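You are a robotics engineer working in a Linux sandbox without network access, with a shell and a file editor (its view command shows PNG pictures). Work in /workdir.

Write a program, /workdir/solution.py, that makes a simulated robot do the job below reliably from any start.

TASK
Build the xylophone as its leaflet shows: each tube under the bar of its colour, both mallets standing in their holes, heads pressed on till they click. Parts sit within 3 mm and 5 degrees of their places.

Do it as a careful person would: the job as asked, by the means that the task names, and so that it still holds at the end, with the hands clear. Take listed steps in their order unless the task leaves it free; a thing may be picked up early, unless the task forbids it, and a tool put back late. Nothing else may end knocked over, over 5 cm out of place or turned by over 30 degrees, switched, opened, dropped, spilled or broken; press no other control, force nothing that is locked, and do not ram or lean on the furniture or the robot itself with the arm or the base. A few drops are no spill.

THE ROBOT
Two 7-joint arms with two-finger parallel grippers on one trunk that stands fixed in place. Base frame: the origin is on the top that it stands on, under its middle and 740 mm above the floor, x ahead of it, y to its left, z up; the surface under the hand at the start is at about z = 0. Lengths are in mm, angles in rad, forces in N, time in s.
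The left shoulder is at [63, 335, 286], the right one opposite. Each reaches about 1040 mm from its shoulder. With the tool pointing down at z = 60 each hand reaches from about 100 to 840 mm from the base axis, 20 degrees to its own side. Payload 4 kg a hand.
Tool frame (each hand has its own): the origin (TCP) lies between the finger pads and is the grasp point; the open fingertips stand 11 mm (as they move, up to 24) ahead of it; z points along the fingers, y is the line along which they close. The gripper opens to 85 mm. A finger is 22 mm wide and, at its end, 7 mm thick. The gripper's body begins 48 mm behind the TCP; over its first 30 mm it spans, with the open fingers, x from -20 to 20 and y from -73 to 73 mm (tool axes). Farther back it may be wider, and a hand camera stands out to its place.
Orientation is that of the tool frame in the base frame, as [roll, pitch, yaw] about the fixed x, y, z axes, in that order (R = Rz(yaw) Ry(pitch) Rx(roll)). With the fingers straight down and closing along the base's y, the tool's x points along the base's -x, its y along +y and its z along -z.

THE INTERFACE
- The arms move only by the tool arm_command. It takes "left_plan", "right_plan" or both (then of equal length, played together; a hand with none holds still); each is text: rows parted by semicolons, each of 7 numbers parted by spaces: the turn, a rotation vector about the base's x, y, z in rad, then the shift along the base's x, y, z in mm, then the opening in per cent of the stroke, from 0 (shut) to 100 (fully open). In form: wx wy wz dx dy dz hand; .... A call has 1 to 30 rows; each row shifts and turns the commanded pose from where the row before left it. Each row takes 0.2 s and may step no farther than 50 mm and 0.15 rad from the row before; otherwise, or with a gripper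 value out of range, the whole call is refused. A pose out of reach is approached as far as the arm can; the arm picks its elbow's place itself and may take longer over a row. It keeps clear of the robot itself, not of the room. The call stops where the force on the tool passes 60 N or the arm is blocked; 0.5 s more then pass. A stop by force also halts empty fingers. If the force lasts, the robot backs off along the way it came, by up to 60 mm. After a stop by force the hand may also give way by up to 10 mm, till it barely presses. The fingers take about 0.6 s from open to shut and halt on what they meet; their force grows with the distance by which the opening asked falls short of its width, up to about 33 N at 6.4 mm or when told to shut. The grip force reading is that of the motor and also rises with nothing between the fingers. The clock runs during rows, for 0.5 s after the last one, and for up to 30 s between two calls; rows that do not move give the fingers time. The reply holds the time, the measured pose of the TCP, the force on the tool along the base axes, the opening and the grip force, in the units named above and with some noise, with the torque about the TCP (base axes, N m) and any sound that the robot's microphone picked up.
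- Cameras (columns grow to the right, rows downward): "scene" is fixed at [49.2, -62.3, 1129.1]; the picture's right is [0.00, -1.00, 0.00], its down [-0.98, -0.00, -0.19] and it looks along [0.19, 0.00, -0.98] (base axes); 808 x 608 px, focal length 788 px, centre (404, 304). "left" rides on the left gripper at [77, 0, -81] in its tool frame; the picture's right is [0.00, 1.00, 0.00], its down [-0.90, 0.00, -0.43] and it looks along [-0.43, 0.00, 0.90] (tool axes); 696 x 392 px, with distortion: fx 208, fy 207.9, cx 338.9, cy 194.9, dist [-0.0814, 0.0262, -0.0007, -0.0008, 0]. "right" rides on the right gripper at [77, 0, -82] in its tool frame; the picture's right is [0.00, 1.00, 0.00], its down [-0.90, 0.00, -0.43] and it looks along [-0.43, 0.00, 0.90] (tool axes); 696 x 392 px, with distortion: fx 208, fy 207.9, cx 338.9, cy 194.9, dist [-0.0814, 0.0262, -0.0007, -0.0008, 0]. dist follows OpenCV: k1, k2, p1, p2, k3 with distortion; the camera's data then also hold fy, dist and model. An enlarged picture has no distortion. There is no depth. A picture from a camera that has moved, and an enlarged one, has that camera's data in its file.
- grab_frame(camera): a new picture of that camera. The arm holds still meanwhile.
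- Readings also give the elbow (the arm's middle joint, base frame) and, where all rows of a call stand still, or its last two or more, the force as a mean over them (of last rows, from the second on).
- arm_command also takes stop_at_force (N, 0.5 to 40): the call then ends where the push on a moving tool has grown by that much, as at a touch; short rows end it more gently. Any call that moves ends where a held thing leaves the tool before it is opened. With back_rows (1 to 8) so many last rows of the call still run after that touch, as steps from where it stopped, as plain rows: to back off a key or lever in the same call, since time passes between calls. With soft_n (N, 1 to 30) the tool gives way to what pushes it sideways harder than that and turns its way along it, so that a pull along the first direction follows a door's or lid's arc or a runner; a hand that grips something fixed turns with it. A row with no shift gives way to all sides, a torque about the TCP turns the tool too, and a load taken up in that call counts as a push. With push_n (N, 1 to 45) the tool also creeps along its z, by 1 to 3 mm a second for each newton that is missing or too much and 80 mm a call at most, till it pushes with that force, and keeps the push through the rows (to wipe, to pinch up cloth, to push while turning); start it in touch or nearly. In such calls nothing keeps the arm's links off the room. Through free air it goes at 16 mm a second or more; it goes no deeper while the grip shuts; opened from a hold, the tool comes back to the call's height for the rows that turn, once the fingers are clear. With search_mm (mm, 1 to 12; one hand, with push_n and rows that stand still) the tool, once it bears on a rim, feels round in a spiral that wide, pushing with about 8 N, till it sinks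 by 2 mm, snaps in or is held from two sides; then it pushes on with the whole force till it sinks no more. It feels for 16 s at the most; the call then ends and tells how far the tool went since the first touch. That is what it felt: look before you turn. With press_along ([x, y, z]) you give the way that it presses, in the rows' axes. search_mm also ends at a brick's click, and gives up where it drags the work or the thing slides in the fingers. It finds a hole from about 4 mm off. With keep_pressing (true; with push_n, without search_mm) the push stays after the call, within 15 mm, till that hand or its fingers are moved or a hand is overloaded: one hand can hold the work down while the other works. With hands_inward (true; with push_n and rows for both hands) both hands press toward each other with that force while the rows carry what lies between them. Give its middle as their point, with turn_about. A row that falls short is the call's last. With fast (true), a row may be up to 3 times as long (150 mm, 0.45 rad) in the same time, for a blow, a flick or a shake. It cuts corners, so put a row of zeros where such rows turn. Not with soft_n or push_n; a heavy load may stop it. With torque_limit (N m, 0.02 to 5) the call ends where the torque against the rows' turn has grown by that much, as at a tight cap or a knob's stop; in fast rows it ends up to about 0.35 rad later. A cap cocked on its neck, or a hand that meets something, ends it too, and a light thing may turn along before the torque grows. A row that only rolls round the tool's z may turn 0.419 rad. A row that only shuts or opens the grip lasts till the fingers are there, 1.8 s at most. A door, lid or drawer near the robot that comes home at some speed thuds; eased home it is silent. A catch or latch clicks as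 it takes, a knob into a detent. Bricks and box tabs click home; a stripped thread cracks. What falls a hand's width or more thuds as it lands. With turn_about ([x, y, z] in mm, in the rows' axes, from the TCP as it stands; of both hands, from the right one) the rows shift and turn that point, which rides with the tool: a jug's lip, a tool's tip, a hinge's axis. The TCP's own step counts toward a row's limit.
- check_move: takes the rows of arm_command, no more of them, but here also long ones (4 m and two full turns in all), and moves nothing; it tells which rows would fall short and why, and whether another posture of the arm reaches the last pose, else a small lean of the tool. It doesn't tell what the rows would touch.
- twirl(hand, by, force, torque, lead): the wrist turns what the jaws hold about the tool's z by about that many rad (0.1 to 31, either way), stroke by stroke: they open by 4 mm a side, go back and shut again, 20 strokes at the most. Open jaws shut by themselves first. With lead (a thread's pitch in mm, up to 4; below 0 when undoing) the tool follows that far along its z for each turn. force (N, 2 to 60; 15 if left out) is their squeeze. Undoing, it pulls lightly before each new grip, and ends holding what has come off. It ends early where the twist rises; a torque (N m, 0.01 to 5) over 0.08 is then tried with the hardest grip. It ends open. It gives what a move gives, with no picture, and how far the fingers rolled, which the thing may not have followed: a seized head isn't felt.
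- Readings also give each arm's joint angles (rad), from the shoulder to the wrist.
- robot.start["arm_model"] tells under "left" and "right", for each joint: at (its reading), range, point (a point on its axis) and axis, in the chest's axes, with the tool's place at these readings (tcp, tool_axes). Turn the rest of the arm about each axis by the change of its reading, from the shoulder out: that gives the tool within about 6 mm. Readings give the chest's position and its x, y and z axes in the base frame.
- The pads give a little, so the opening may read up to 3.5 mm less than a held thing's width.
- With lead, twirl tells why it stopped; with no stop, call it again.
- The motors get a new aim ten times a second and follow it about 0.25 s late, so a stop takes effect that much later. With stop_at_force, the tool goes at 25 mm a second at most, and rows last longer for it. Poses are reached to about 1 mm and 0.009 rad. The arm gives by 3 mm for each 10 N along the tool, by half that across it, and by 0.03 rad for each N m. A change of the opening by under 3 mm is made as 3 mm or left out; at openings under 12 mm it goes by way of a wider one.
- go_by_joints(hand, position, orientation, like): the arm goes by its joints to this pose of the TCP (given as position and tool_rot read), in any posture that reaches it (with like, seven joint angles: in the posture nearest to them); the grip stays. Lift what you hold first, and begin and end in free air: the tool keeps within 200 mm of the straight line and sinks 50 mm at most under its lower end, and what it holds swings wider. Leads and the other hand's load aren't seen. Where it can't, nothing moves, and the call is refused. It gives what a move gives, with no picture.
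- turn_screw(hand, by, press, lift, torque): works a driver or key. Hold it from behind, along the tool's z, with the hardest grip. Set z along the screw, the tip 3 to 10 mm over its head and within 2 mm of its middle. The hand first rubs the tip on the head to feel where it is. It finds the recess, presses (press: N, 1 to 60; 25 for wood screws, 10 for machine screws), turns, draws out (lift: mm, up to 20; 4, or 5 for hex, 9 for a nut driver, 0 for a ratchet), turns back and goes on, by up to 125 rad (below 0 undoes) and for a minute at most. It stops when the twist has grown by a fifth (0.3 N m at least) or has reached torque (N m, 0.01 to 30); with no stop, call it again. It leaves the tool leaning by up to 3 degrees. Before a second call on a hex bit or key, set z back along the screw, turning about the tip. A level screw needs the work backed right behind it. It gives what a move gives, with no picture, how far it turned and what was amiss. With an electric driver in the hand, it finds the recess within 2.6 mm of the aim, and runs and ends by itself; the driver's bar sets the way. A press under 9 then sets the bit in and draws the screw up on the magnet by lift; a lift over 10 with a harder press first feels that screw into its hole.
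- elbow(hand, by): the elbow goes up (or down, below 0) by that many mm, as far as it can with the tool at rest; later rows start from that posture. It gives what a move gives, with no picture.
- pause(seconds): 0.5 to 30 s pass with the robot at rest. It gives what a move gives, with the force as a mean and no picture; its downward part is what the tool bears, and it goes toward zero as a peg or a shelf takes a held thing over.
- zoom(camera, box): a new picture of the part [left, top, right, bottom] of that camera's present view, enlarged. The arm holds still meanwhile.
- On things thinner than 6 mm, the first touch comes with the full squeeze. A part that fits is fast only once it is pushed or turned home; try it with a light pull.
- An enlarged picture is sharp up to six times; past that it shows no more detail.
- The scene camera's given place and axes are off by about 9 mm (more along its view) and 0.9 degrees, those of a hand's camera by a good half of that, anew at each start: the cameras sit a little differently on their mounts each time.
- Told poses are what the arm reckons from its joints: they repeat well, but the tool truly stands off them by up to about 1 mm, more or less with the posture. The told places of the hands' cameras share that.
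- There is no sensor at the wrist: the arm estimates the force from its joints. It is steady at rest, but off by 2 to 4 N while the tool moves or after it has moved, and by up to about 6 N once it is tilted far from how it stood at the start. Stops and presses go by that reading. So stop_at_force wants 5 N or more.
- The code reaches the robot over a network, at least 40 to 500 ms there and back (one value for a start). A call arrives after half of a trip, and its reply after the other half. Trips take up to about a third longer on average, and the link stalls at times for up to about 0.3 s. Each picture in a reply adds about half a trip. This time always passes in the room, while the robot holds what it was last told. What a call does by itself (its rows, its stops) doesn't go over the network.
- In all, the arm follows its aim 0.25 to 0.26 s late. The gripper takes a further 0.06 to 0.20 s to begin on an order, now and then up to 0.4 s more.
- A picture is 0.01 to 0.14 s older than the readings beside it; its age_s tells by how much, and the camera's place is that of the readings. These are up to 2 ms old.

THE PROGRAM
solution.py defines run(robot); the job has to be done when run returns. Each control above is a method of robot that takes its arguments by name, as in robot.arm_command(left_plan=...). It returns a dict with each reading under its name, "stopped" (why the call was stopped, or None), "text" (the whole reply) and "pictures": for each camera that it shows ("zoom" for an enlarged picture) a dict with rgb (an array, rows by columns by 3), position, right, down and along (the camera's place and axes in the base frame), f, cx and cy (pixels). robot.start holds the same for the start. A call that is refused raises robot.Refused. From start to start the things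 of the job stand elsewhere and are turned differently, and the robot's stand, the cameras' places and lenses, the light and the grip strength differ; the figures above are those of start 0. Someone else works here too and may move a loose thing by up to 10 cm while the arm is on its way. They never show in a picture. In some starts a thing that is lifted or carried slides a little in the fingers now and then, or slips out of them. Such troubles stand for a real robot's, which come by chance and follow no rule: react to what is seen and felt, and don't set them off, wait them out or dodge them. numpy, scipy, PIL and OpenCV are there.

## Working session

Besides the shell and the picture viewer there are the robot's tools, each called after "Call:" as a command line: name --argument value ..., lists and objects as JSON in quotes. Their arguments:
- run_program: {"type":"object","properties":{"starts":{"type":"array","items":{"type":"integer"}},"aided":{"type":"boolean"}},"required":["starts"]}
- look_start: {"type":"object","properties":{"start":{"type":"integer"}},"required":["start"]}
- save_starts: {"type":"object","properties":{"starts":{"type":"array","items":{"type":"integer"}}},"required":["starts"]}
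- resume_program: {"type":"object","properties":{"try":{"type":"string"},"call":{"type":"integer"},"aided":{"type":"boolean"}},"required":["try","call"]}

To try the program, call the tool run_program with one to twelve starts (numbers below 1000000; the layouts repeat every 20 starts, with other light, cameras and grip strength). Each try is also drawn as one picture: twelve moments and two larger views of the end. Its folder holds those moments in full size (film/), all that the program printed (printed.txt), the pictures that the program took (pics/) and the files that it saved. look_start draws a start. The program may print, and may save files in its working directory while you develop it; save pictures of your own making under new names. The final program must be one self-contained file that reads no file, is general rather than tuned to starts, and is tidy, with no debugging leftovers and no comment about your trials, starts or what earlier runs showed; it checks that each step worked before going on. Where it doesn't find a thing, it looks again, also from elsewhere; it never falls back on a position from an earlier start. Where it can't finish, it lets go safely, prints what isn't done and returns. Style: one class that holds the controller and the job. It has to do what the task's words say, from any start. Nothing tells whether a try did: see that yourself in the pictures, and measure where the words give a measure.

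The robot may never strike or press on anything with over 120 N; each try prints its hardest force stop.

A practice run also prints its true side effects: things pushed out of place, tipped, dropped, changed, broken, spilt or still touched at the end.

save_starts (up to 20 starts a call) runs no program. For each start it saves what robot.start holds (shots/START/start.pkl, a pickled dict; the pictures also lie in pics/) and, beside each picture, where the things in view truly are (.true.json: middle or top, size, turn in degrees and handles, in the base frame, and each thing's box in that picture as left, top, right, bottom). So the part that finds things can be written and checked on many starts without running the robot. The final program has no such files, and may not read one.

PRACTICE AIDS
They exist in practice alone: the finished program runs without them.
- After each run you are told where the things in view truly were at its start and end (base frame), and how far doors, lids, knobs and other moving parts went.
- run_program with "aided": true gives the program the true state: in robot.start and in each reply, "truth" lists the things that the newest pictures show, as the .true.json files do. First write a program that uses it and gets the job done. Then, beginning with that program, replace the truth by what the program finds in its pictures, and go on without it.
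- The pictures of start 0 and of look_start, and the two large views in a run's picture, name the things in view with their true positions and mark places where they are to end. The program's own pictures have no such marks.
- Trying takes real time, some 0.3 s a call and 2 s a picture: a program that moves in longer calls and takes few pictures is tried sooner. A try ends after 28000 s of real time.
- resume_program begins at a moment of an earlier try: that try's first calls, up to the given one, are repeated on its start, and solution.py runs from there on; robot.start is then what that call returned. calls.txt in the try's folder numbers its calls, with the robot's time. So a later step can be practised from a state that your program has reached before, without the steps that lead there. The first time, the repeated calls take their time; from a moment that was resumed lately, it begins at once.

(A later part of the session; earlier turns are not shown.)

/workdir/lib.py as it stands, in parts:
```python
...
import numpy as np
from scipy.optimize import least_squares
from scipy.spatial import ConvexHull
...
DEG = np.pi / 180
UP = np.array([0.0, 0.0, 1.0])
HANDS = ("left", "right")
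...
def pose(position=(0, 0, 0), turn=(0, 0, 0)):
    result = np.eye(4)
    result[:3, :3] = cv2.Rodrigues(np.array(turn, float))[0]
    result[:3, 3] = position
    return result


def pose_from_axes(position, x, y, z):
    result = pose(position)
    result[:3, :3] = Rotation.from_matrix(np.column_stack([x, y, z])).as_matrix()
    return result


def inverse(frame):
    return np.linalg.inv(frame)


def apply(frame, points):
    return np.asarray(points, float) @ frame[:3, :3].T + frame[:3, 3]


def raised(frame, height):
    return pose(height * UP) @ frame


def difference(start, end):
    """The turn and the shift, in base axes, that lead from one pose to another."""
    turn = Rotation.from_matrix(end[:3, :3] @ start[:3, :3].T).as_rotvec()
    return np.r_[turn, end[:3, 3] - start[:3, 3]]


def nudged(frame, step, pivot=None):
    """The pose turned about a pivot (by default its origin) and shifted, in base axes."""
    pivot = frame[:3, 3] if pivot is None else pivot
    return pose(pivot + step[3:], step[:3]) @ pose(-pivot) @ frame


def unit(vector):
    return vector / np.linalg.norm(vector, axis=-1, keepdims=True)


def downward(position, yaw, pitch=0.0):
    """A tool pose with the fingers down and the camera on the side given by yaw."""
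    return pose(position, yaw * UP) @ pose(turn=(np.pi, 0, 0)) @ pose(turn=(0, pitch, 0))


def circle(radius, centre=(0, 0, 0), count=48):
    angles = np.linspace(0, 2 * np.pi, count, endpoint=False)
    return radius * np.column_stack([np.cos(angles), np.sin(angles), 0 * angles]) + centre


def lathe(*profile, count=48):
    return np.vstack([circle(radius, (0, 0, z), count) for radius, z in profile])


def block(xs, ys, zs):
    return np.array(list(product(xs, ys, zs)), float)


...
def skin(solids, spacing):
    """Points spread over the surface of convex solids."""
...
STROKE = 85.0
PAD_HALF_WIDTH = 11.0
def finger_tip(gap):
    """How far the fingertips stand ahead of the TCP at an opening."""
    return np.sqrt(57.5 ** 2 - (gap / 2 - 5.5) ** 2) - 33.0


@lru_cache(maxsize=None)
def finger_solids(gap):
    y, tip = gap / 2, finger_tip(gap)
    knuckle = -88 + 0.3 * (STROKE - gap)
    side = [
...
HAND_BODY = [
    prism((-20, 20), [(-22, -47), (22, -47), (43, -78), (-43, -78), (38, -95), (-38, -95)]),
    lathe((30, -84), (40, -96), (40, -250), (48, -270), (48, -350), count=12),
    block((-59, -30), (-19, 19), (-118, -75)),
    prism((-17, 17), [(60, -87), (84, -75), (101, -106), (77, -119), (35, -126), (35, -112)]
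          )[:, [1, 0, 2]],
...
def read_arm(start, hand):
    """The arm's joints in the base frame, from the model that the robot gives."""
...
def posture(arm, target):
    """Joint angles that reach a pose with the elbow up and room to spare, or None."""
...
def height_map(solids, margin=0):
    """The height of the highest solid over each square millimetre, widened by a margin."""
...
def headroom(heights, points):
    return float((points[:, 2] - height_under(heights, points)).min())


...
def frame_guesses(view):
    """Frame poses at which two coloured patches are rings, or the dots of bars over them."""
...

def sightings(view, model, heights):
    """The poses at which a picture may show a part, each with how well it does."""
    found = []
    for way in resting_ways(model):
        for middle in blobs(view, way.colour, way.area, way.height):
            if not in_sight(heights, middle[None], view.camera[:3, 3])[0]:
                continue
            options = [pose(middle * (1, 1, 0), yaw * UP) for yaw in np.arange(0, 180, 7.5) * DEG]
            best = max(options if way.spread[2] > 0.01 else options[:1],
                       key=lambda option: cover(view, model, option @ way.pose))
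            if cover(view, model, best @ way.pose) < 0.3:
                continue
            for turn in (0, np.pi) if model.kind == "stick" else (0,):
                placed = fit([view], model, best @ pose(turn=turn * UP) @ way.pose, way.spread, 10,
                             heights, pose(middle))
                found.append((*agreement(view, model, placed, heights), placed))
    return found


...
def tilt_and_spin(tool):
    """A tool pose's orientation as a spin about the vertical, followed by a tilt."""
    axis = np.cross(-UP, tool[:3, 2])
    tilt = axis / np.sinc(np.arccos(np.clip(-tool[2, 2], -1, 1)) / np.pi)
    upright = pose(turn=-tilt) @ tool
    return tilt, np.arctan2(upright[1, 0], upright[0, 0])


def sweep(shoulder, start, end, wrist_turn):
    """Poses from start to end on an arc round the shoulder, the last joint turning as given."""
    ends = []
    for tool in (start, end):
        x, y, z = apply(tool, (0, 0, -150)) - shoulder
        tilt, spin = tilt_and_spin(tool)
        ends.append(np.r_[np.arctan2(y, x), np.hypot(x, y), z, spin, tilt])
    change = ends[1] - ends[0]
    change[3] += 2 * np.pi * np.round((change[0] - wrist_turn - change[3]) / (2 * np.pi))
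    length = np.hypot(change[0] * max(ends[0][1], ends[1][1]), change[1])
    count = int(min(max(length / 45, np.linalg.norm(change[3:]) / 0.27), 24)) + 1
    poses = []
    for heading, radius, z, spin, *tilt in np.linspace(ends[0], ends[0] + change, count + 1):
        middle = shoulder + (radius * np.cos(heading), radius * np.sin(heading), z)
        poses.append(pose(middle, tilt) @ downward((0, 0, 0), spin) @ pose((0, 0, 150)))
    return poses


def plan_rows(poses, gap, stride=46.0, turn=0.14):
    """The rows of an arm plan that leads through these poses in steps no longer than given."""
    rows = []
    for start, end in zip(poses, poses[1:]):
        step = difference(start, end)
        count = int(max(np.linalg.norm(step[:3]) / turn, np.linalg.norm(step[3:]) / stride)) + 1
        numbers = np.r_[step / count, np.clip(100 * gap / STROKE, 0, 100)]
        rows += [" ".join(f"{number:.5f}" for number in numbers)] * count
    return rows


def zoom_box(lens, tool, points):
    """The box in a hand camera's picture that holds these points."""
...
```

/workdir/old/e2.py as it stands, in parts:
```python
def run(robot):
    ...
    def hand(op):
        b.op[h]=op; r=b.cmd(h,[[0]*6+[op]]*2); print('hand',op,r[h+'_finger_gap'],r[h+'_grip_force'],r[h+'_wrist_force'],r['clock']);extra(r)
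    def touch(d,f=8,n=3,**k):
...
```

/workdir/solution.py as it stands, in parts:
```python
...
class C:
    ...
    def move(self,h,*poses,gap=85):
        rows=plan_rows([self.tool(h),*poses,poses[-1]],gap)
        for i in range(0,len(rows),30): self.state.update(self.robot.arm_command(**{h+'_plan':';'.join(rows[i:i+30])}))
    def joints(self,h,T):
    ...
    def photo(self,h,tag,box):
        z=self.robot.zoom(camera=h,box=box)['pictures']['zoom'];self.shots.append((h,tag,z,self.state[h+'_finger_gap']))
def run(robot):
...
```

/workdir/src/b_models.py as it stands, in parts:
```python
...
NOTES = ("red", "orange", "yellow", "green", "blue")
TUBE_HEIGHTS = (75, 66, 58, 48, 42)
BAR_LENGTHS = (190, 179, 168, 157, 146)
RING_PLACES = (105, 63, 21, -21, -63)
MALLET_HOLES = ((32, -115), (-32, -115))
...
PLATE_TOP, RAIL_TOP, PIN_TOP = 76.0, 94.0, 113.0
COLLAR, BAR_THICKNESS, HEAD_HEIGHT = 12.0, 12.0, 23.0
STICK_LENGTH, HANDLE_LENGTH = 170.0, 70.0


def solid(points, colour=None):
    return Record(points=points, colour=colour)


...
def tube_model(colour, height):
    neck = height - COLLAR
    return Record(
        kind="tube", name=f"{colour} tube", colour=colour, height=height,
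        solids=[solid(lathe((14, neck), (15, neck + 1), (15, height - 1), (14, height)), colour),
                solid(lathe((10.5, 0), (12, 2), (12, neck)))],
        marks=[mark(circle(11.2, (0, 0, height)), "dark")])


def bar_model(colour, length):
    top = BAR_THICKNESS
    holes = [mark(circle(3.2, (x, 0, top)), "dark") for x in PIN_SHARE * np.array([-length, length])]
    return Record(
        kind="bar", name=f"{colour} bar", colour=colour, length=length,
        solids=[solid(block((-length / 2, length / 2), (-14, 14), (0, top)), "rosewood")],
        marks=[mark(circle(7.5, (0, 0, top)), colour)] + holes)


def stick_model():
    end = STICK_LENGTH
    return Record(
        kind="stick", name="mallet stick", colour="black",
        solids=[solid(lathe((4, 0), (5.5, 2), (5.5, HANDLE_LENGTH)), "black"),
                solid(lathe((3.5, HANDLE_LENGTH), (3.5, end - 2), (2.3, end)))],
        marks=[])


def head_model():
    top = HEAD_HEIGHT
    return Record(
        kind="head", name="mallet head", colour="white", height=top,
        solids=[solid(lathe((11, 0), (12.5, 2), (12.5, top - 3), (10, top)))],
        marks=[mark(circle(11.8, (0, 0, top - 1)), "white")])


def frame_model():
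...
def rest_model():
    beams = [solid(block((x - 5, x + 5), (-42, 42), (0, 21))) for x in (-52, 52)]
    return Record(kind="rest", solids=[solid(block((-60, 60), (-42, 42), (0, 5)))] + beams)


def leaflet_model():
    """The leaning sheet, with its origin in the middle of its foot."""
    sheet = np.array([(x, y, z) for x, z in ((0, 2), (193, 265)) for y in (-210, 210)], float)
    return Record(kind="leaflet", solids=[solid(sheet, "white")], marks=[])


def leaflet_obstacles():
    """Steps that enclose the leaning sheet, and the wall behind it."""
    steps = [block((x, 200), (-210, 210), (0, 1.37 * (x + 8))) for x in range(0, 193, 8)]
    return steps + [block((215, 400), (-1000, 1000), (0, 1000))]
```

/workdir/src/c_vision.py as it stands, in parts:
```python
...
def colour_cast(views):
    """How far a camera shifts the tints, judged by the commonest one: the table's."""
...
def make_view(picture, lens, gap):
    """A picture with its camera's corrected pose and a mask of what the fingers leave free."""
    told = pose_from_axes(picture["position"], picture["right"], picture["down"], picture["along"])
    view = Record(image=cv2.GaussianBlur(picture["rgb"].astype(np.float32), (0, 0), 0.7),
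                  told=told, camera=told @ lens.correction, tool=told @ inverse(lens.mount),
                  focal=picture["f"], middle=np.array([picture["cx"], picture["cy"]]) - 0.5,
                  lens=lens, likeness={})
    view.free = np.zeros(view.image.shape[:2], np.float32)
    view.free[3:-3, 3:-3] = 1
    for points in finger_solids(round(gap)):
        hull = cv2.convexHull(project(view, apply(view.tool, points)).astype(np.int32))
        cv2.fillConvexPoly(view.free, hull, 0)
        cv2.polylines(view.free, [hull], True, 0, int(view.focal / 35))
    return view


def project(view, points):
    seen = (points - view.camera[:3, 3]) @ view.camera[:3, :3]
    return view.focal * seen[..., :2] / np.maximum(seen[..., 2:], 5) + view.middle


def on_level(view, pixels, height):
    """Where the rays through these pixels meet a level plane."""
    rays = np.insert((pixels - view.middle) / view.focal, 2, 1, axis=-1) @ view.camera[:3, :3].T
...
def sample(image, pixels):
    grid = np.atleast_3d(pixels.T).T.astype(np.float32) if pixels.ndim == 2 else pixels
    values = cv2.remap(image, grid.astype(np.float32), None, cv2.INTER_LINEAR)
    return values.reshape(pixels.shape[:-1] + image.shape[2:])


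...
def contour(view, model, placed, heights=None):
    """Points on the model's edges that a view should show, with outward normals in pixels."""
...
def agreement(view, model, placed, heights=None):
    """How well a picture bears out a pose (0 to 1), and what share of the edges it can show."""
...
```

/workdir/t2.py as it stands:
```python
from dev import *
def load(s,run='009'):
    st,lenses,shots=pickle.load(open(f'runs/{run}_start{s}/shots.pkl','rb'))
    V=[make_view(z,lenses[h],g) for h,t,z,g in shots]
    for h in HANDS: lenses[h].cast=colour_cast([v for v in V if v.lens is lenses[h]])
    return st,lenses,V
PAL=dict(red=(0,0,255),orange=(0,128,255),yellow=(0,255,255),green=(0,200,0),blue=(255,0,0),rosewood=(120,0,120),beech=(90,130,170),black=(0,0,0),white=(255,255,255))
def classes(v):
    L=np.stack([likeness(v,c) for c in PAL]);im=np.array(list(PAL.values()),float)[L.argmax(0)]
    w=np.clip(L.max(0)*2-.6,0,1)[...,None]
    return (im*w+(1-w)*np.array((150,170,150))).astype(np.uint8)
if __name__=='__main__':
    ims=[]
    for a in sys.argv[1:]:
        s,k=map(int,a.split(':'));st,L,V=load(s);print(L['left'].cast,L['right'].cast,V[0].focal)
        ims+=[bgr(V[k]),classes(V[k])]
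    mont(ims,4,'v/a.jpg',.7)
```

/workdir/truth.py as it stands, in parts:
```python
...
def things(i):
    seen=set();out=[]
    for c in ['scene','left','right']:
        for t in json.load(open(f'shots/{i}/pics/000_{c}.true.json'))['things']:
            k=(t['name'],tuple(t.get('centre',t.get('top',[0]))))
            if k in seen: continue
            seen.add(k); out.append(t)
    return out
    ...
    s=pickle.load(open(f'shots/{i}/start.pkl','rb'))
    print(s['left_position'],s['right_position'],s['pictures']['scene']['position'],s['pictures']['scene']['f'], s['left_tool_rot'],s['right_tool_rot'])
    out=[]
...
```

```bash
cd /workdir && python - <<'EOF'
s=open('src/e_paths.py').read()
a=s.index("def sweep");b=s.index("def plan_rows")
s=s[:a]+'''def sweep(shoulder, start, end, wrist_turn):
    """Poses from start to end that keep off the shoulder, the last joint turning as given."""
    wrists = [apply(tool, (0, 0, -150)) - shoulder for tool in (start, end)]
    (first_tilt, first_spin), (last_tilt, last_spin) = tilt_and_spin(start), tilt_and_spin(end)
    swing = np.linalg.norm([*(last_tilt - first_tilt), wrist_turn])
    count = int(min(max(np.linalg.norm(wrists[1] - wrists[0]) / 40, swing / 0.26), 24)) + 1
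    line = np.linspace(*wrists, count + 1)
    radii = np.linalg.norm(line[:, :2], axis=1, keepdims=True)
    line[:, :2] *= np.maximum(1, min(radii[0], radii[-1], 320) / radii)
    headings = np.unwrap(np.arctan2(line[:, 1], line[:, 0]))
    twist = last_spin - first_spin - (headings[-1] - headings[0])
    twist -= 2 * np.pi * np.round((twist + wrist_turn) / (2 * np.pi))
    spins = first_spin + headings - headings[0] + np.linspace(0, twist, count + 1)
    tilts = np.linspace(first_tilt, last_tilt, count + 1)
    return [pose(shoulder + wrist, tilt) @ downward((0, 0, 0), spin) @ pose((0, 0, 150))
            for wrist, tilt, spin in zip(line, tilts, spins)]


'''+s[b:]
s+='''

def read_lens(picture, tool):
    camera = pose_from_axes(*(picture[key] for key in ("position", "right", "down", "along")))
    return Record(mount=inverse(tool) @ camera, correction=np.eye(4), cast=(0, 0), sure=False,
                  focal=picture["f"], middle=np.array([picture["cx"], picture["cy"]]),
                  bend=picture["dist"], size=np.array(picture["rgb"].shape[1::-1]))


def mount_correction(views, frames):
    """The camera's offset on its mount that makes one level frame of those seen in the views."""
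    points = np.vstack([part.points[::6] for part in FRAME.marks])
    targets = [project(view, apply(frame, points)) for view, frame in zip(views, frames)]
    shown = [sample(view.free, pixels) > 0.5 for view, pixels in zip(views, targets)]

    def errors(state):
        world = apply(pose((*state[6:8], 0), state[8] * UP) @ levelled(frames[0]), points)
        gaps = []
        for view, target, kept in zip(views, targets, shown):
            trial = Record(camera=view.told @ pose(state[3:6], state[:3]), focal=view.focal,
                           middle=view.middle)
            scale = np.linalg.norm(world.mean(axis=0) - view.told[:3, 3]) / view.focal
            gaps.append((project(trial, world) - target)[kept].ravel() * scale / np.sqrt(kept.sum()))
        return np.r_[np.concatenate(gaps), 10 * state[:3], 0.02 * state[3:6]]

    result = least_squares(errors, np.zeros(9), x_scale="jac")
    return pose(result.x[3:6], result.x[:3]), np.sqrt(2 * result.cost / len(views))


def levelled(frame):
    return pose(frame[:3, 3] * (1, 1, 0), np.arctan2(frame[1, 0], frame[0, 0]) * UP)


# ---------------------------------------------------------------- grips

def grips(model):
    """The ways to hold a part, best first: the tool's pose in the part's frame and its cost."""
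    if model.kind == "bar":
        ways = [((x, 0, 3 + 6 * np.cos(pitch * DEG) + PAD_HALF_WIDTH * abs(np.sin(pitch * DEG))),
                 6, pitch, abs(x) / 70 + abs(pitch) / 50 + (pitch > 0) * pitch / 50)
                for x in (0, 30, -30, 55, -55) for pitch in (0, -20, 20, -40, 40, -55, 55)]
    elif model.kind == "stick":
        ways = [((0, 0, z), 5, pitch, abs(z - 105) / 30 + abs(pitch + 45) / 20)
                for z in (105, 95, 115) for pitch in (-45, -55, -35)]
    else:
        ways = [((0, 0, model.height - 5), 6.5, pitch, abs(pitch) / 40 + (pitch > 0) * pitch / 20)
                for pitch in (0, -12, 12, -25, 25, -40, 40, -55)]
    tip = finger_tip(model.width)
    found = [Record(pose=downward(point, 0, pitch * DEG) @ pose((0, 0, bite - tip)), cost=cost)
             for point, bite, pitch, cost in ways]
    return sorted(found, key=lambda grip: grip.cost)


def spins(model):
    """The turns about its own z axis that leave a part as it is."""
    return [pose(turn=angle * DEG * UP) for angle in range(0, 360, 180 if model.kind == "bar" else 15)]


def crowding(maps, tool, gaps):
    """What it costs to have the hand at a pose, by how near it comes to other things."""
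    points = apply(tool, np.vstack([hand_points(round(gaps[0]))]
                                   + [finger_points(round(gap)) for gap in gaps[1:]]))
    points = points[points[:, 2] < 360]
    for heights, cost in zip(maps, (np.inf, 1.5, 0.5)):
        if headroom(heights, points) < 0.8:
            return cost
    return 0.0


def strain(arm, tool):
    """What it costs an arm to have its tool at a pose, by its reach and the turn of its wrist."""
    x, y, z = apply(tool, (0, 0, -310)) - arm.points[1]
    twist = np.angle(np.exp(1j * (tilt_and_spin(tool)[1] - np.arctan2(y, x))))
    reach = np.linalg.norm((x, y, z))
    return 0.08 * twist ** 2 + (max(reach - 600, 360 - reach, 0) / 100) ** 2


def cheapest(arm, options, height):
    """Of the options for a tool pose, the cheapest that the arm reaches, also higher up."""
    costs = [option.cost + strain(arm, option.tool) for option in options]
    for index in np.argsort(costs)[:14]:
        tool = options[index].tool
        if np.isfinite(costs[index]) and all(
                posture(arm, raised(tool, lift)) is not None for lift in (0, height)):
            return Record(**{**vars(options[index]), "cost": costs[index]})
    return None
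'''
open('src/e_paths.py','w').write(s)
s=open('src/a_geometry.py').read()
s=s.replace('''@lru_cache(maxsize=None)
def hand_points(gap):
    return np.vstack([skin(finger_solids(gap), 5), skin(HAND_BODY, 9)])
''','''BODY_POINTS = skin(HAND_BODY, 9)


@lru_cache(maxsize=None)
def finger_points(gap):
    return skin(finger_solids(gap), 5)


def hand_points(gap):
    return np.vstack([finger_points(gap), BODY_POINTS])
''').replace("]\n\n\nBODY_POINTS","]\nBODY_POINTS").replace("from scipy.optimize","from scipy.ndimage import maximum_filter1d\nfrom scipy.optimize")
open('src/a_geometry.py','w').write(s)
s=open('src/b_models.py').read()
s=s.replace('colour=colour, height=height,','colour=colour, height=height, width=30.0,').replace('colour=colour, length=length,','colour=colour, height=top, width=28.0,').replace('name="mallet stick", colour="black",','name="mallet stick", colour="black", height=end, width=7.0,').replace('height=top,\n        solids=[solid(lathe((11, 0)','height=top, width=25.0,\n        solids=[solid(lathe((11, 0)')
s=s.replace("STICK_LENGTH, HANDLE_LENGTH = 170.0, 70.0","STICK_LENGTH, HANDLE_LENGTH = 170.0, 70.0\nHOLE_DEPTH, SOCKET_DEPTH = 50.0, 14.0")
a=s.index("def leaflet_obstacles")
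s=s[:a]+'''FRAME, REST, LEAFLET = frame_model(), rest_model(), leaflet_model()
LEAFLET_STEPS = [block((x, 200), (-210, 210), (0, 1.37 * (x + 8))) for x in range(0, 193, 8)]


def kit():
    """The parts in the leaflet's order, each with its seat and how deep it goes in there."""
    def part(model, seat, depth, base=None):
        return Record(model=model, seat=pose(seat), depth=depth, base=base, pose=None,
                      seated=False, failures=[])

    tubes = [part(tube_model(colour, height), (0, y, PLATE_TOP + COLLAR - height), height - COLLAR)
             for colour, height, y in zip(NOTES, TUBE_HEIGHTS, RING_PLACES)]
    bars = [part(bar_model(colour, length), (0, y, RAIL_TOP), PIN_TOP - RAIL_TOP)
            for colour, length, y in zip(NOTES, BAR_LENGTHS, RING_PLACES)]
    stick, head = stick_model(), head_model()
    sticks = [part(stick, (x, y, PLATE_TOP - HOLE_DEPTH), HOLE_DEPTH) for x, y in MALLET_HOLES]
    heads = [part(head, (0, 0, STICK_LENGTH - SOCKET_DEPTH), SOCKET_DEPTH, base) for base in sticks]
    return tubes, bars, sticks, heads


def placed_solids(model, placed):
    return [apply(placed, part.points) for part in model.solids]


def middle_of(model, placed):
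    """The middle of a part's first solid."""
    return apply(placed, model.solids[0].points.mean(axis=0))
'''
open('src/b_models.py','w').write(s)
EOF
cat > src/f_job.py <<'EOF'


# ---------------------------------------------------------------- the job

SURE = 0.72          # agreement from which a thing counts as seen
MARGINS = (2, 5, 9)  # room round other things for which grips are checked
OVERVIEW = 120.0     # height over a grip from which its surroundings are looked at
GUARD = 8.0          # force at which a careful move ends
ATTEMPTS = 7


class XylophoneBuilder:
    """Drives the two arms, keeps what is known of the table, and builds the xylophone."""

    def __init__(self, robot):
        self.robot, self.state = robot, dict(robot.start)
        self.arms = {hand: read_arm(robot.start, hand) for hand in HANDS}
        self.lenses = {hand: read_lens(robot.start["pictures"][hand], self.tool(hand))
                       for hand in HANDS}
        self.openings = dict.fromkeys(HANDS, STROKE)
        self.hand = HANDS[0]
        self.steps = kit()
        self.parts = [part for step in self.steps for part in step]
        self.frame = self.leaflet = self.rest = self.held = None

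    # ------------------------------------------------------------ moving

    def reading(self, name):
        return np.array(self.state[f"{self.hand}_{name}"])

    def tool(self, hand=None):
        hand = hand or self.hand
        turn = Rotation.from_euler("xyz", self.state[f"{hand}_tool_rot"]).as_rotvec()
        return pose(self.state[f"{hand}_position"], turn)

    def play(self, rows, **options):
        """Run rows with the working hand; False if something stopped them."""
        for first in range(0, len(rows), 30):
            plan = {f"{self.hand}_plan": "; ".join(rows[first:first + 30])}
            self.state.update(self.robot.arm_command(**plan, **options))
            self.check_hold()
            if self.state["stopped"]:
                return False
        return True

    def check_hold(self):
        if self.held and not -4 < self.reading("finger_gap") - self.held.part.model.width < 5:
            part, self.held = self.held.part, None
            part.pose = None
            raise RuntimeError(f"the {part.model.name} slipped out")

    def move(self, *poses, stride=46.0):
        """Go through poses in free air."""
        rows = plan_rows([self.tool(), *poses, poses[-1]], self.openings[self.hand], stride)
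        arrived = self.play(rows)
        error = difference(self.tool(), poses[-1])
        if not arrived or np.linalg.norm(error[3:]) > 5 or np.linalg.norm(error[:3]) > 0.05:
            raise RuntimeError(f"the {self.hand} hand did not get there")

    def feel(self, *poses, stride=5.0, force=GUARD):
        """Go slowly through poses; False if the hand touched something on the way."""
        rows = plan_rows([self.tool(), *poses], self.openings[self.hand], stride)
        return self.play(rows, stop_at_force=force)

    def settle(self, target, point, tolerance=0.35):
        """Go to a nearby pose and correct until a point that rides with the tool is in place."""
        self.move(target, stride=20)
        for _ in range(4):
            error = apply(target, point) - apply(self.tool(), point)
            if np.linalg.norm(error * (1, 1, 0.3)) < tolerance:
                return
            self.move(pose(error) @ self.tool())

    def set_opening(self, gap):
        self.openings[self.hand] = gap
        self.play(plan_rows([self.tool()] * 2, gap))

    def go_by_joints(self, target):
        angles = posture(self.arms[self.hand], target)
        self.state.update(self.robot.go_by_joints(
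            hand=self.hand, position=target[:3, 3].tolist(),
            orientation=Rotation.from_matrix(target[:3, :3]).as_euler("xyz").tolist(),
            like=None if angles is None else angles.tolist()))
        self.check_hold()

    def travel(self, target):
        """Go to a far pose, over everything that stands on the way."""
        arm = self.arms[self.hand]
        angles = posture(arm, target)
        if angles is None:
            raise RuntimeError(f"out of the {self.hand} hand's reach")
        way = sweep(arm.points[1], self.tool(), target, angles[6] - self.reading("joint angles")[6])
        body = hand_points(round(max(float(self.reading("finger_gap")), self.openings[self.hand])))
        if self.held:
            solids = placed_solids(self.held.part.model, inverse(self.held.grip))
            body = np.vstack([body, skin(solids, 12)])
        heights = np.maximum(self.heights(MARGINS[-1], wall=False), 90)
        way = [pose((min(0, self.wall() - apply(tool, body)[:, 0].max()), 0, 0)) @ tool for tool in way]
        lifts = [max(0, 25 - headroom(heights, apply(tool, body))) for tool in way]
        way = [raised(tool, lift) for tool, lift in zip(way, maximum_filter1d(lifts, 3))]
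        plan = "; ".join(plan_rows([self.tool(), *way, target], STROKE, stride=1e3, turn=3))
        if f"{self.hand} hand would fall short" in self.robot.check_move(**{f"{self.hand}_plan": plan}):
            top = max(tool[2, 3] for tool in way) + 60
            self.move(raised(self.tool(), top - self.tool()[2, 3]))
            self.go_by_joints(raised(target, top - target[2, 3]))
            way = []
        self.move(*way, target)

    def parking(self):
        side = np.sign(self.arms[self.hand].points[1, 1])
        return downward((150, side * 650, 400), side * 1.3)

    def use(self, hand):
        """Make a hand the working one, with the other out of its way."""
        if hand != self.hand:
            self.travel(self.parking())
            self.hand = hand

    # ------------------------------------------------------------ what stands where

    def wall(self):
        if self.leaflet is None:
            return 1000.0
        return apply(self.leaflet, LEAFLET.solids[0].points)[:, 0].max() + 10

    def heights(self, margin=0, without=None, loose=True, wall=True):
        """The height map of all that is known, but for one part and the one in the hand."""
        solids = [lathe((40, 0), (40, 345), count=12)]
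        solids += [lathe((56, 0), (56, 345), count=16) + arm.points[0] * (1, 1, 0)
                   for arm in self.arms.values()]
        if wall:
            solids.append(block((self.wall(), 1050), (-1200, 1000), (0, 1000)))
        if self.leaflet is not None:
            solids += [apply(self.leaflet, step) for step in LEAFLET_STEPS]
        for model, placed in ((FRAME, self.frame), (REST, self.rest)):
            if placed is not None and (loose or model is FRAME):
                solids += placed_solids(model, placed)
        for part in self.parts:
            carried = self.held and part is self.held.part
            if part.pose is not None and part is not without and not carried and (loose or part.seated):
                solids += placed_solids(part.model, part.pose)
        return height_map(solids, margin)

    def seat(self, part):
        return (part.base.pose if part.base else self.frame) @ part.seat

    def shift_frame(self, frame):
        for part in self.parts:
            if part.seated:
                part.pose = frame @ inverse(self.frame) @ part.pose
        self.frame = frame

    # ------------------------------------------------------------ looking

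    def photo(self, points):
        """An enlarged picture of the working hand's camera that shows these points."""
        lens = self.lenses[self.hand]
        reply = self.robot.zoom(camera=self.hand, box=zoom_box(lens, self.tool(), points))
        return make_view(reply["pictures"]["zoom"], lens, float(self.reading("finger_gap")))

    def survey(self, shift=(0, 0, 0)):
        """Pictures of the whole table, from both hands."""
        views = []
        for hand in sorted(HANDS, key=lambda hand: hand != self.hand):
            self.use(hand)
            self.set_opening(STROKE)
            outer, inner = (380, 60) if hand == "left" else (-620, -280)
            for x, y, pitch in ((330, outer, -12), (400, outer, 15), (400, inner, 15), (330, inner, -12)):
                self.travel(downward(np.add((x, y, 390), shift), 0, pitch * DEG))
                views.append(self.photo(apply(self.tool(), block((-140, 260), (-380, 380), (400,)))))
        return views

    def find_frame(self, views):
        """Find the frame by its rings; False if no picture shows it."""
        best, known = (0.6, None), self.frame
        for view in views:
            tried = []
            for guess in frame_guesses(view):
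                if any(np.abs(guess - other).max() < 12 and guess[:2, 0] @ other[:2, 0] > 0.99
                       for other in tried):
                    continue
                tried.append(guess)
                self.shift_frame(guess)
                heights = self.heights(loose=False, wall=False)
                frame = fit([view], FRAME, guess, (0.01, 0.01, 0.1, 15, 15, 8), 10, heights)
                score, share = agreement(view, FRAME, frame, heights)
                if share > 0.25:
                    best = max(best, (score, frame), key=lambda found: found[0])
        if best[1] is not None or known is not None:
            self.shift_frame(known if best[1] is None else levelled(best[1]))
        else:
            self.frame = None
        return best[1] is not None

    def find_leaflet(self, views):
        heights = height_map(placed_solids(FRAME, self.frame))
        foot = pose(self.frame[:3, 3])
        views = [view for view in views if contour(view, LEAFLET, foot @ pose((140, 0, 0))).share > 0.15]
        found = [fit(views, LEAFLET, foot @ pose((x, y, 0)), (1e-4, 1e-4, 0.1, 50, 50, 0.1), 40, heights)
                 for x in (110, 150, 190) for y in (-60, 0, 60)]
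        self.leaflet = max(found, key=lambda leaflet: sum(
            np.prod(agreement(view, LEAFLET, leaflet, heights)) for view in views))

    def find_parts(self, views):
        """Take up the places of all the loose parts that the pictures show, and list those."""
        heights = self.heights(loose=False, wall=False)
        waiting = [part for part in self.parts if not part.seated]
        models = {part.model.name: part.model for part in waiting}.values()
        found = [(score * min(share, 0.9), model, placed) for model in models for view in views
                 for score, share, placed in sightings(view, model, heights)
                 if score > SURE and share > 0.55]
        seen = []
        for _, model, placed in sorted(found, key=lambda sighting: -sighting[0]):
            middle = middle_of(model, placed)
            twins = [part for part in waiting if part.model is model]
            if twins and all(np.linalg.norm((middle - middle_of(other.model, other.pose))[:2]) > 20
                             for other in seen):
                part = min(twins, key=lambda part: 150 if part.pose is None
                           else np.linalg.norm(middle_of(model, part.pose) - middle))
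                part.pose = placed
                waiting = [other for other in waiting if other is not part]
                seen.append(part)
        self.find_rest()
        return seen

    def find_rest(self):
        """The rest lies under the two sticks as long as they lie side by side."""
        sticks = [part.pose for part in self.steps[2] if part.pose is not None and not part.seated]
        if len(sticks) == 2 and sticks[0][:3, 2] @ sticks[1][:3, 2] > 0.99:
            first, second = (apply(stick, (0, 0, STICK_LENGTH / 2)) for stick in sticks)
            x, y, _ = sticks[0][:3, 2] + sticks[1][:3, 2]
            if abs(np.linalg.norm(first - second) - 48) < 6:
                self.rest = pose((first + second) / 2 * (1, 1, 0), np.arctan2(y, x) * UP)

    def lookouts(self, point, distance, yaws):
        """For each yaw that allows it, a tool pose from which the camera looks down at a point."""
        arm, lens = self.arms[self.hand], self.lenses[self.hand]
        maps = [self.heights(25)]
        x, y, _ = point - arm.points[1]
        for yaw in np.arctan2(y, x) + np.array(yaws):
            options = []
            for lean, side in [(0, 0), *product((0.35, 0.7), np.arange(0, 360, 45) * DEG)]:
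                tool = pose(point, lean * np.array([np.cos(side), np.sin(side), 0])) @ downward((0, 0, 0), yaw)
                tool = tool @ pose(-lens.mount[:3, 3] - distance * unit(np.array([-0.15, 0, 1])))
                options.append(Record(tool=tool, cost=lean + crowding(maps, tool, [STROKE])))
            best = cheapest(arm, options, 0)
            if best:
                yield best.tool

    def calibrate(self):
        """Find how the working hand's camera sits on its mount, from three views of the frame."""
        lens, views, frames = self.lenses[self.hand], [], []
        top = apply(self.frame, block((-75, 75), (-145, 145), (PLATE_TOP,)))
        for tool in list(self.lookouts(top.mean(axis=0), 260, (-1.3, 0.1, 1.5))):
            self.travel(tool)
            view = self.photo(top)
            frame = self.frame
            for reach in (16, 4):
                frame = fit([view], FRAME, frame, (0.04, 0.04, 0.04, 12, 12, 12), reach)
            if agreement(view, FRAME, frame)[0] > SURE:
                views.append(view)
                frames.append(frame)
        if len(views) > 1:
            lens.correction, error = mount_correction(views, frames)
            lens.sure = error < 1.5
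            views[-1].camera = views[-1].told @ lens.correction
            self.follow_frame(views[-1], reach=16)

    def follow_frame(self, view, reach=5):
        """Bring the frame's place up to date; False if the picture does not bear it out."""
        heights = self.heights(wall=False)
        if self.held:
            view = masked(view, placed_solids(self.held.part.model, view.tool @ inverse(self.held.grip)))
        frame = fit([view], FRAME, self.frame, (1e-3, 1e-3, 0.01, reach, reach, 0.5), reach, heights)
        if agreement(view, FRAME, frame, heights)[0] < 0.5:
            return False
        self.shift_frame(frame)
        return True

    def look_around(self):
        views = self.survey()
        for lens in self.lenses.values():
            lens.cast = colour_cast([view for view in views if view.lens is lens])
        if not self.find_frame(views):
            raise RuntimeError("the frame is not in sight")
        self.find_leaflet(views)
        for hand in sorted(HANDS, key=lambda hand: hand != self.hand):
            self.use(hand)
            self.calibrate()
        for view in views:
            view.camera = view.told @ view.lens.correction
        self.find_leaflet(views)
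        self.find_parts(views)

    # ------------------------------------------------------------ planning

    def ways_to_take(self, part, grip, maps):
        options = []
        for spin in spins(part.model):
            tool = part.pose @ spin @ grip.pose
            if tool[2, 2] < -0.45 and abs(tool[2, 1]) < 0.14:
                width = part.model.width
                cost, gap = min((crowding(maps, tool, [width + extra, width]) + price, width + extra)
                                for extra, price in ((20, 0), (12, 0.3), (7, 0.9)))
                cost += sum(3.0 for other in part.failures
                            if np.linalg.norm(difference(tool, other)[:3]) < 0.3)
                options.append(Record(tool=tool, gap=gap, cost=cost))
        return options

    def ways_to_seat(self, part, grip, maps):
        options = []
        width = part.model.width
        for spin in spins(part.model):
            tool = self.seat(part) @ spin @ grip
            cost, drop = min((crowding(maps, raised(tool, drop), [width + 6, width]) + 0.12 * drop, drop)
                             for drop in DROPS[part.model.kind])
            options.append(Record(tool=tool, spin=spin, drop=drop, cost=cost))
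        return options

    def plan(self, part):
        """The cheapest hand and grip with which a part can be both taken and seated, or None."""
        maps = [self.heights(margin, without=part) for margin in MARGINS]
        best = None
        for grip in grips(part.model):
            if best and grip.cost >= best.cost:
                break
            takes = self.ways_to_take(part, grip, maps)
            if all(np.isinf(option.cost) for option in takes):
                continue
            seatings = self.ways_to_seat(part, grip.pose, maps)
            for hand in HANDS:
                take = self.lenses[hand].sure and cheapest(self.arms[hand], takes, OVERVIEW)
                seating = take and cheapest(self.arms[hand], seatings, part.depth + 60)
                if seating:
                    cost = grip.cost + take.cost + seating.cost + 0.5 * (hand != self.hand)
                    if not best or cost < best.cost:
                        best = Record(hand=hand, take=take, seating=seating, cost=cost)
        return best

    # ------------------------------------------------------------ taking and seating

    def take(self, part):
        """Pick a part up, after a look at it and its surroundings and a second from close by."""
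        plan = self.plan(part)
        if not plan:
            raise RuntimeError(f"no grip on the {part.model.name}")
        self.use(plan.hand)
        self.openings[self.hand] = STROKE
        self.travel(raised(plan.take.tool, OVERVIEW))
        overview = self.photo(circle(110, middle_of(part.model, part.pose)))
        if not any(part is seen for seen in self.find_parts([overview])):
            part.pose = None
            raise RuntimeError(f"the {part.model.name} is not where it was")
        plan = self.plan(part)
        if not plan or plan.hand != self.hand:
            raise RuntimeError(f"the {part.model.name} has been moved")
        grip = inverse(part.pose) @ plan.take.tool
        self.openings[self.hand] = plan.take.gap
        near = raised(plan.take.tool, 40)
        if np.abs(difference(raised(plan.take.tool, OVERVIEW), self.tool()) / ([0.2] * 3 + [15] * 3)).max() > 1:
            self.travel(raised(plan.take.tool, OVERVIEW))
        self.move(raised(plan.take.tool, OVERVIEW), near, stride=30)
        view = self.photo(np.vstack(placed_solids(part.model, part.pose)) * 1.0)
        heights = self.heights(without=part, loose=False, wall=False)
        spread = (0.02, 0.02, 0.05, 4, 4, 4) if part.model.kind == "stick" else (1e-4, 1e-4, 0.05, 4, 4, 0.5)
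        placed = fit([view], part.model, part.pose, spread, 5, heights, pose(middle_of(part.model, part.pose)))
        if agreement(view, part.model, placed, heights)[0] < 0.6:
            raise RuntimeError(f"the {part.model.name} has been moved")
        part.pose = placed
        tool = placed @ grip
        self.settle(raised(tool, 25), (0, 0, 20), tolerance=0.6)
        if not self.feel(tool):
            part.failures.append(tool)
            self.move(raised(self.tool(), 60), stride=20)
            raise RuntimeError(f"the fingers touched something beside the {part.model.name}")
        self.set_opening(0)
        grip = centred(part.model, inverse(placed) @ self.tool())
        self.held = Record(part=part, grip=grip, source=placed)
        self.check_hold()
        self.move(raised(self.tool(), 40), stride=15)

    def measure_grip(self, view):
        """Find how the part sits between the fingers."""
        model, held = self.held.part.model, self.held
        axes = view.tool @ pose((0, 0, finger_tip(model.width) - 6))
        guess = view.tool @ inverse(held.grip)
        placed = fit([view], model, guess, (0.01, 0.05, 0.01, 3, 0.5, 2), 5, axes=axes)
        if agreement(view, model, placed)[0] < 0.5:
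            raise RuntimeError(f"the {model.name} is not seen between the fingers")
        held.grip = inverse(placed) @ view.tool

    def aim(self, part, spin, clearance):
        """Hold the part over its seat, look at both, and give the tool's pose at the seat."""
        model = part.model
        points = np.vstack([*placed_solids(model, self.tool() @ inverse(self.held.grip)),
                            circle(45, self.seat(part)[:3, 3] + part.depth * UP)])
        view = self.photo(points)
        self.measure_grip(view)
        if not self.follow_frame(view):
            raise RuntimeError("the frame has been moved")
        if part.base:
            self.follow_stick(part.base, view)
        return self.seat(part) @ spin @ self.held.grip

    def follow_stick(self, stick, view):
        view = masked(view, placed_solids(self.held.part.model, view.tool @ inverse(self.held.grip)))
        heights = self.heights(without=stick, wall=False)
        axes = pose(apply(stick.pose, (0, 0, HOLE_DEPTH / 2)))
        stick.pose = fit([view], stick.model, stick.pose, (0.02, 0.02, 1e-4, 0.3, 0.3, 0.2), 4, heights, axes)

    def insert(self, part):
        """Carry the held part to its seat and lower it in."""
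        maps = [self.heights(margin) for margin in MARGINS]
        options = self.ways_to_seat(part, self.held.grip, maps)
        seating = cheapest(self.arms[self.hand], options, part.depth + 60)
        if not seating:
            raise RuntimeError(f"no room to seat the {part.model.name}")
        self.travel(raised(seating.tool, part.depth + 55))
        tool = self.aim(part, seating.spin, 55)
        for _ in range(3):
            foot = inverse(self.held.grip)[:3, 3]
            self.move(raised(tool, part.depth + (30 if part.base else 14)), stride=20)
            tool = self.aim(part, seating.spin, 14)
            self.settle(raised(tool, part.depth + 4), foot)
            if self.feel(raised(tool, part.depth - 7), stride=2):
                self.feel(raised(tool, seating.drop + 0.5))
            if part.base:
                self.play(plan_rows([self.tool()] * 11, 0), push_n=28)
            if self.tool()[2, 3] - tool[2, 3] < part.depth - 7:
                break
            self.move(raised(self.tool(), 12), stride=10)
        else:
            raise RuntimeError(f"the {part.model.name} does not go in")
        self.held = None
        self.set_opening(part.model.width + 6)
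        part.pose, part.seated = self.seat(part), True
        self.move(raised(self.tool(), 25), stride=10)
        self.move(raised(self.tool(), 70), stride=30)

    def check_seat(self, part):
        view = self.photo(circle(100, middle_of(part.model, part.pose)))
        self.follow_frame(view)
        heights = self.heights(without=part, wall=False)
        placed = fit([view], part.model, part.pose, (0.02, 0.02, 0.02, 2, 2, 3), 4, heights,
                     pose(middle_of(part.model, part.pose)))
        return agreement(view, part.model, placed, heights), difference(part.pose, placed)

    def install(self, part):
        self.take(part)
        self.insert(part)
        self.check_seat(part)

    def build(self):
        for self.hand in HANDS:
            x, y, _ = self.reading("position")
            self.move(pose((min(x, 420), y, 410) - self.reading("position")) @ self.tool())
        for self.hand in HANDS:
            self.go_by_joints(self.parking())
        self.hand = HANDS[0]
        self.look_around()
        for step in self.steps:
            for part in step:
                for _ in range(3):
                    try:
                        self.install(part)
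                        break
                    except RuntimeError as error:
                        print(error)
                        if self.held:
                            return
                        if part.pose is None:
                            self.find_parts(self.survey())
        self.travel(self.parking())


def run(robot):
    XylophoneBuilder(robot).build()
EOF
cat >> src/e_paths.py <<'EOF'


DROPS = {"tube": (0, 4, 9, 15), "bar": (0, 3, 6), "stick": (0, 8), "head": (0,)}


def centred(model, grip):
    """A grip as it is once the closing pads have squared the part up between them."""
    part = inverse(grip)
    if model.kind == "bar":
        wrong, right = part[:3, 1], np.array([0, np.sign(part[1, 1]), 0])
    else:
        wrong, right = part[:3, 2], unit(part[:3, 2] * (1, 0, 1))
    axis = part[:3, 0 if model.kind == "bar" else 2]
    held = part[:3, 3] + axis * ((np.array([0, 0, 18]) - part[:3, 3]) @ axis)
    return inverse(nudged(part, np.r_[np.cross(wrong, right), 0, -held[1], 0], held))
EOF
python - <<'EOF'
s=open('/workdir/src/c_vision.py').read()
a=s.index("    view.free = np.zeros");b=s.index("def project")
s=s[:a]+'''    view.free = np.zeros(view.image.shape[:2], np.float32)
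    view.free[3:-3, 3:-3] = 1
    return masked(view, [apply(view.tool, points) for points in finger_solids(round(gap))])


def masked(view, solids):
    """The view without what these solids hide."""
    free = view.free.copy()
    for points in solids:
        hull = cv2.convexHull(project(view, points).astype(np.int32))
        cv2.fillConvexPoly(free, hull, 0)
        cv2.polylines(free, [hull], True, 0, int(view.focal / 40))
    return Record(**{**vars(view), "free": free})


'''+s[b:]
open('/workdir/src/c_vision.py','w').write(s)
s=open('/workdir/src/f_job.py').read()
s=s.replace("""    def shift_frame(self, frame):
""","""    def shift_frame(self, frame):
""")
open('/workdir/src/f_job.py','w').write(s)
EOF
cat > harness.py <<'EOF'


# ======== development harness
import pickle as _pk, time as _time, traceback as _tb, functools as _ft
np.set_printoptions(precision=3,suppress=True,linewidth=200)
_LOG=open('log.txt','w'); _VIEWS=[]; _FITS=[]; _J=[None]; _depth=[0]
def _log(*a): print('%6.1f'%_J[0].state['clock'],' '*_depth[0],*a,file=_LOG,flush=True)
def _fmt(a):
    if isinstance(a,Record) and hasattr(a,'model'): return a.model.name
    if isinstance(a,Record) and hasattr(a,'image'): return 'view%d'%a.index
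    if isinstance(a,Record): return '{'+' '.join('%s=%s'%(k,_fmt(v)) for k,v in vars(a).items() if k!='spin')+'}'
    if isinstance(a,np.ndarray) and a.shape==(4,4):
        t,s=tilt_and_spin(a) if a[2,2]<-.05 else (a[:3,2],0); return '<%.1f %.1f %.1f|%d %d>'%(*a[:3,3],s/DEG,np.linalg.norm(t)/DEG)
    if isinstance(a,np.ndarray): return str(a) if a.size<10 else 'arr'
    if isinstance(a,(list,tuple)): return '['+','.join(map(_fmt,a[:14]))+']'
    if isinstance(a,float): return '%.2f'%a
    return str(a)
def _trace(name):
    f=getattr(XylophoneBuilder,name,None)
    if f is None: return
    def g(self,*a,**k):
        _log('>',name,*map(_fmt,a));_depth[0]+=1
        try: r=f(self,*a,**k)
        except Exception as e: _log('!!',name,repr(e)[:200]);raise
        finally: _depth[0]-=1
        if r is not None: _log('<',name,_fmt(r))
        return r
    setattr(XylophoneBuilder,name,g)
for _n in 'install take insert plan travel go_by_joints calibrate check_seat find_parts find_frame survey feel settle put_down press search let_go inspect unseat'.split(): _trace(_n)
_make_view=make_view
def make_view(picture,lens,gap):
    v=_make_view(picture,lens,gap);v.index=len(_VIEWS)
    _VIEWS.append(dict(jpg=cv2.imencode('.jpg',picture['rgb'][...,::-1],[1,97])[1],pic={k:x for k,x in picture.items() if k!='rgb'},lens=lens,gap=gap,hand=_J[0].hand,clock=_J[0].state['clock']));return v
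_fit=fit
def fit(views,model,guess,spread,reach,heights=None,axes=None):
    r=_fit(views,model,guess,spread,reach,heights,axes)
    who=_tb.extract_stack(limit=2)[0].name
    if who not in('sightings','find_frame','find_leaflet','<listcomp>') and views:
        v=views[-1];e=contour(v,model,r,heights);_FITS.append((v.index,who,model.kind,getattr(model,'colour',''),guess,r,e.pixels))
        p=middle_of(model,r) if model.kind!='frame' else r[:3,3];d=difference(guess,r)
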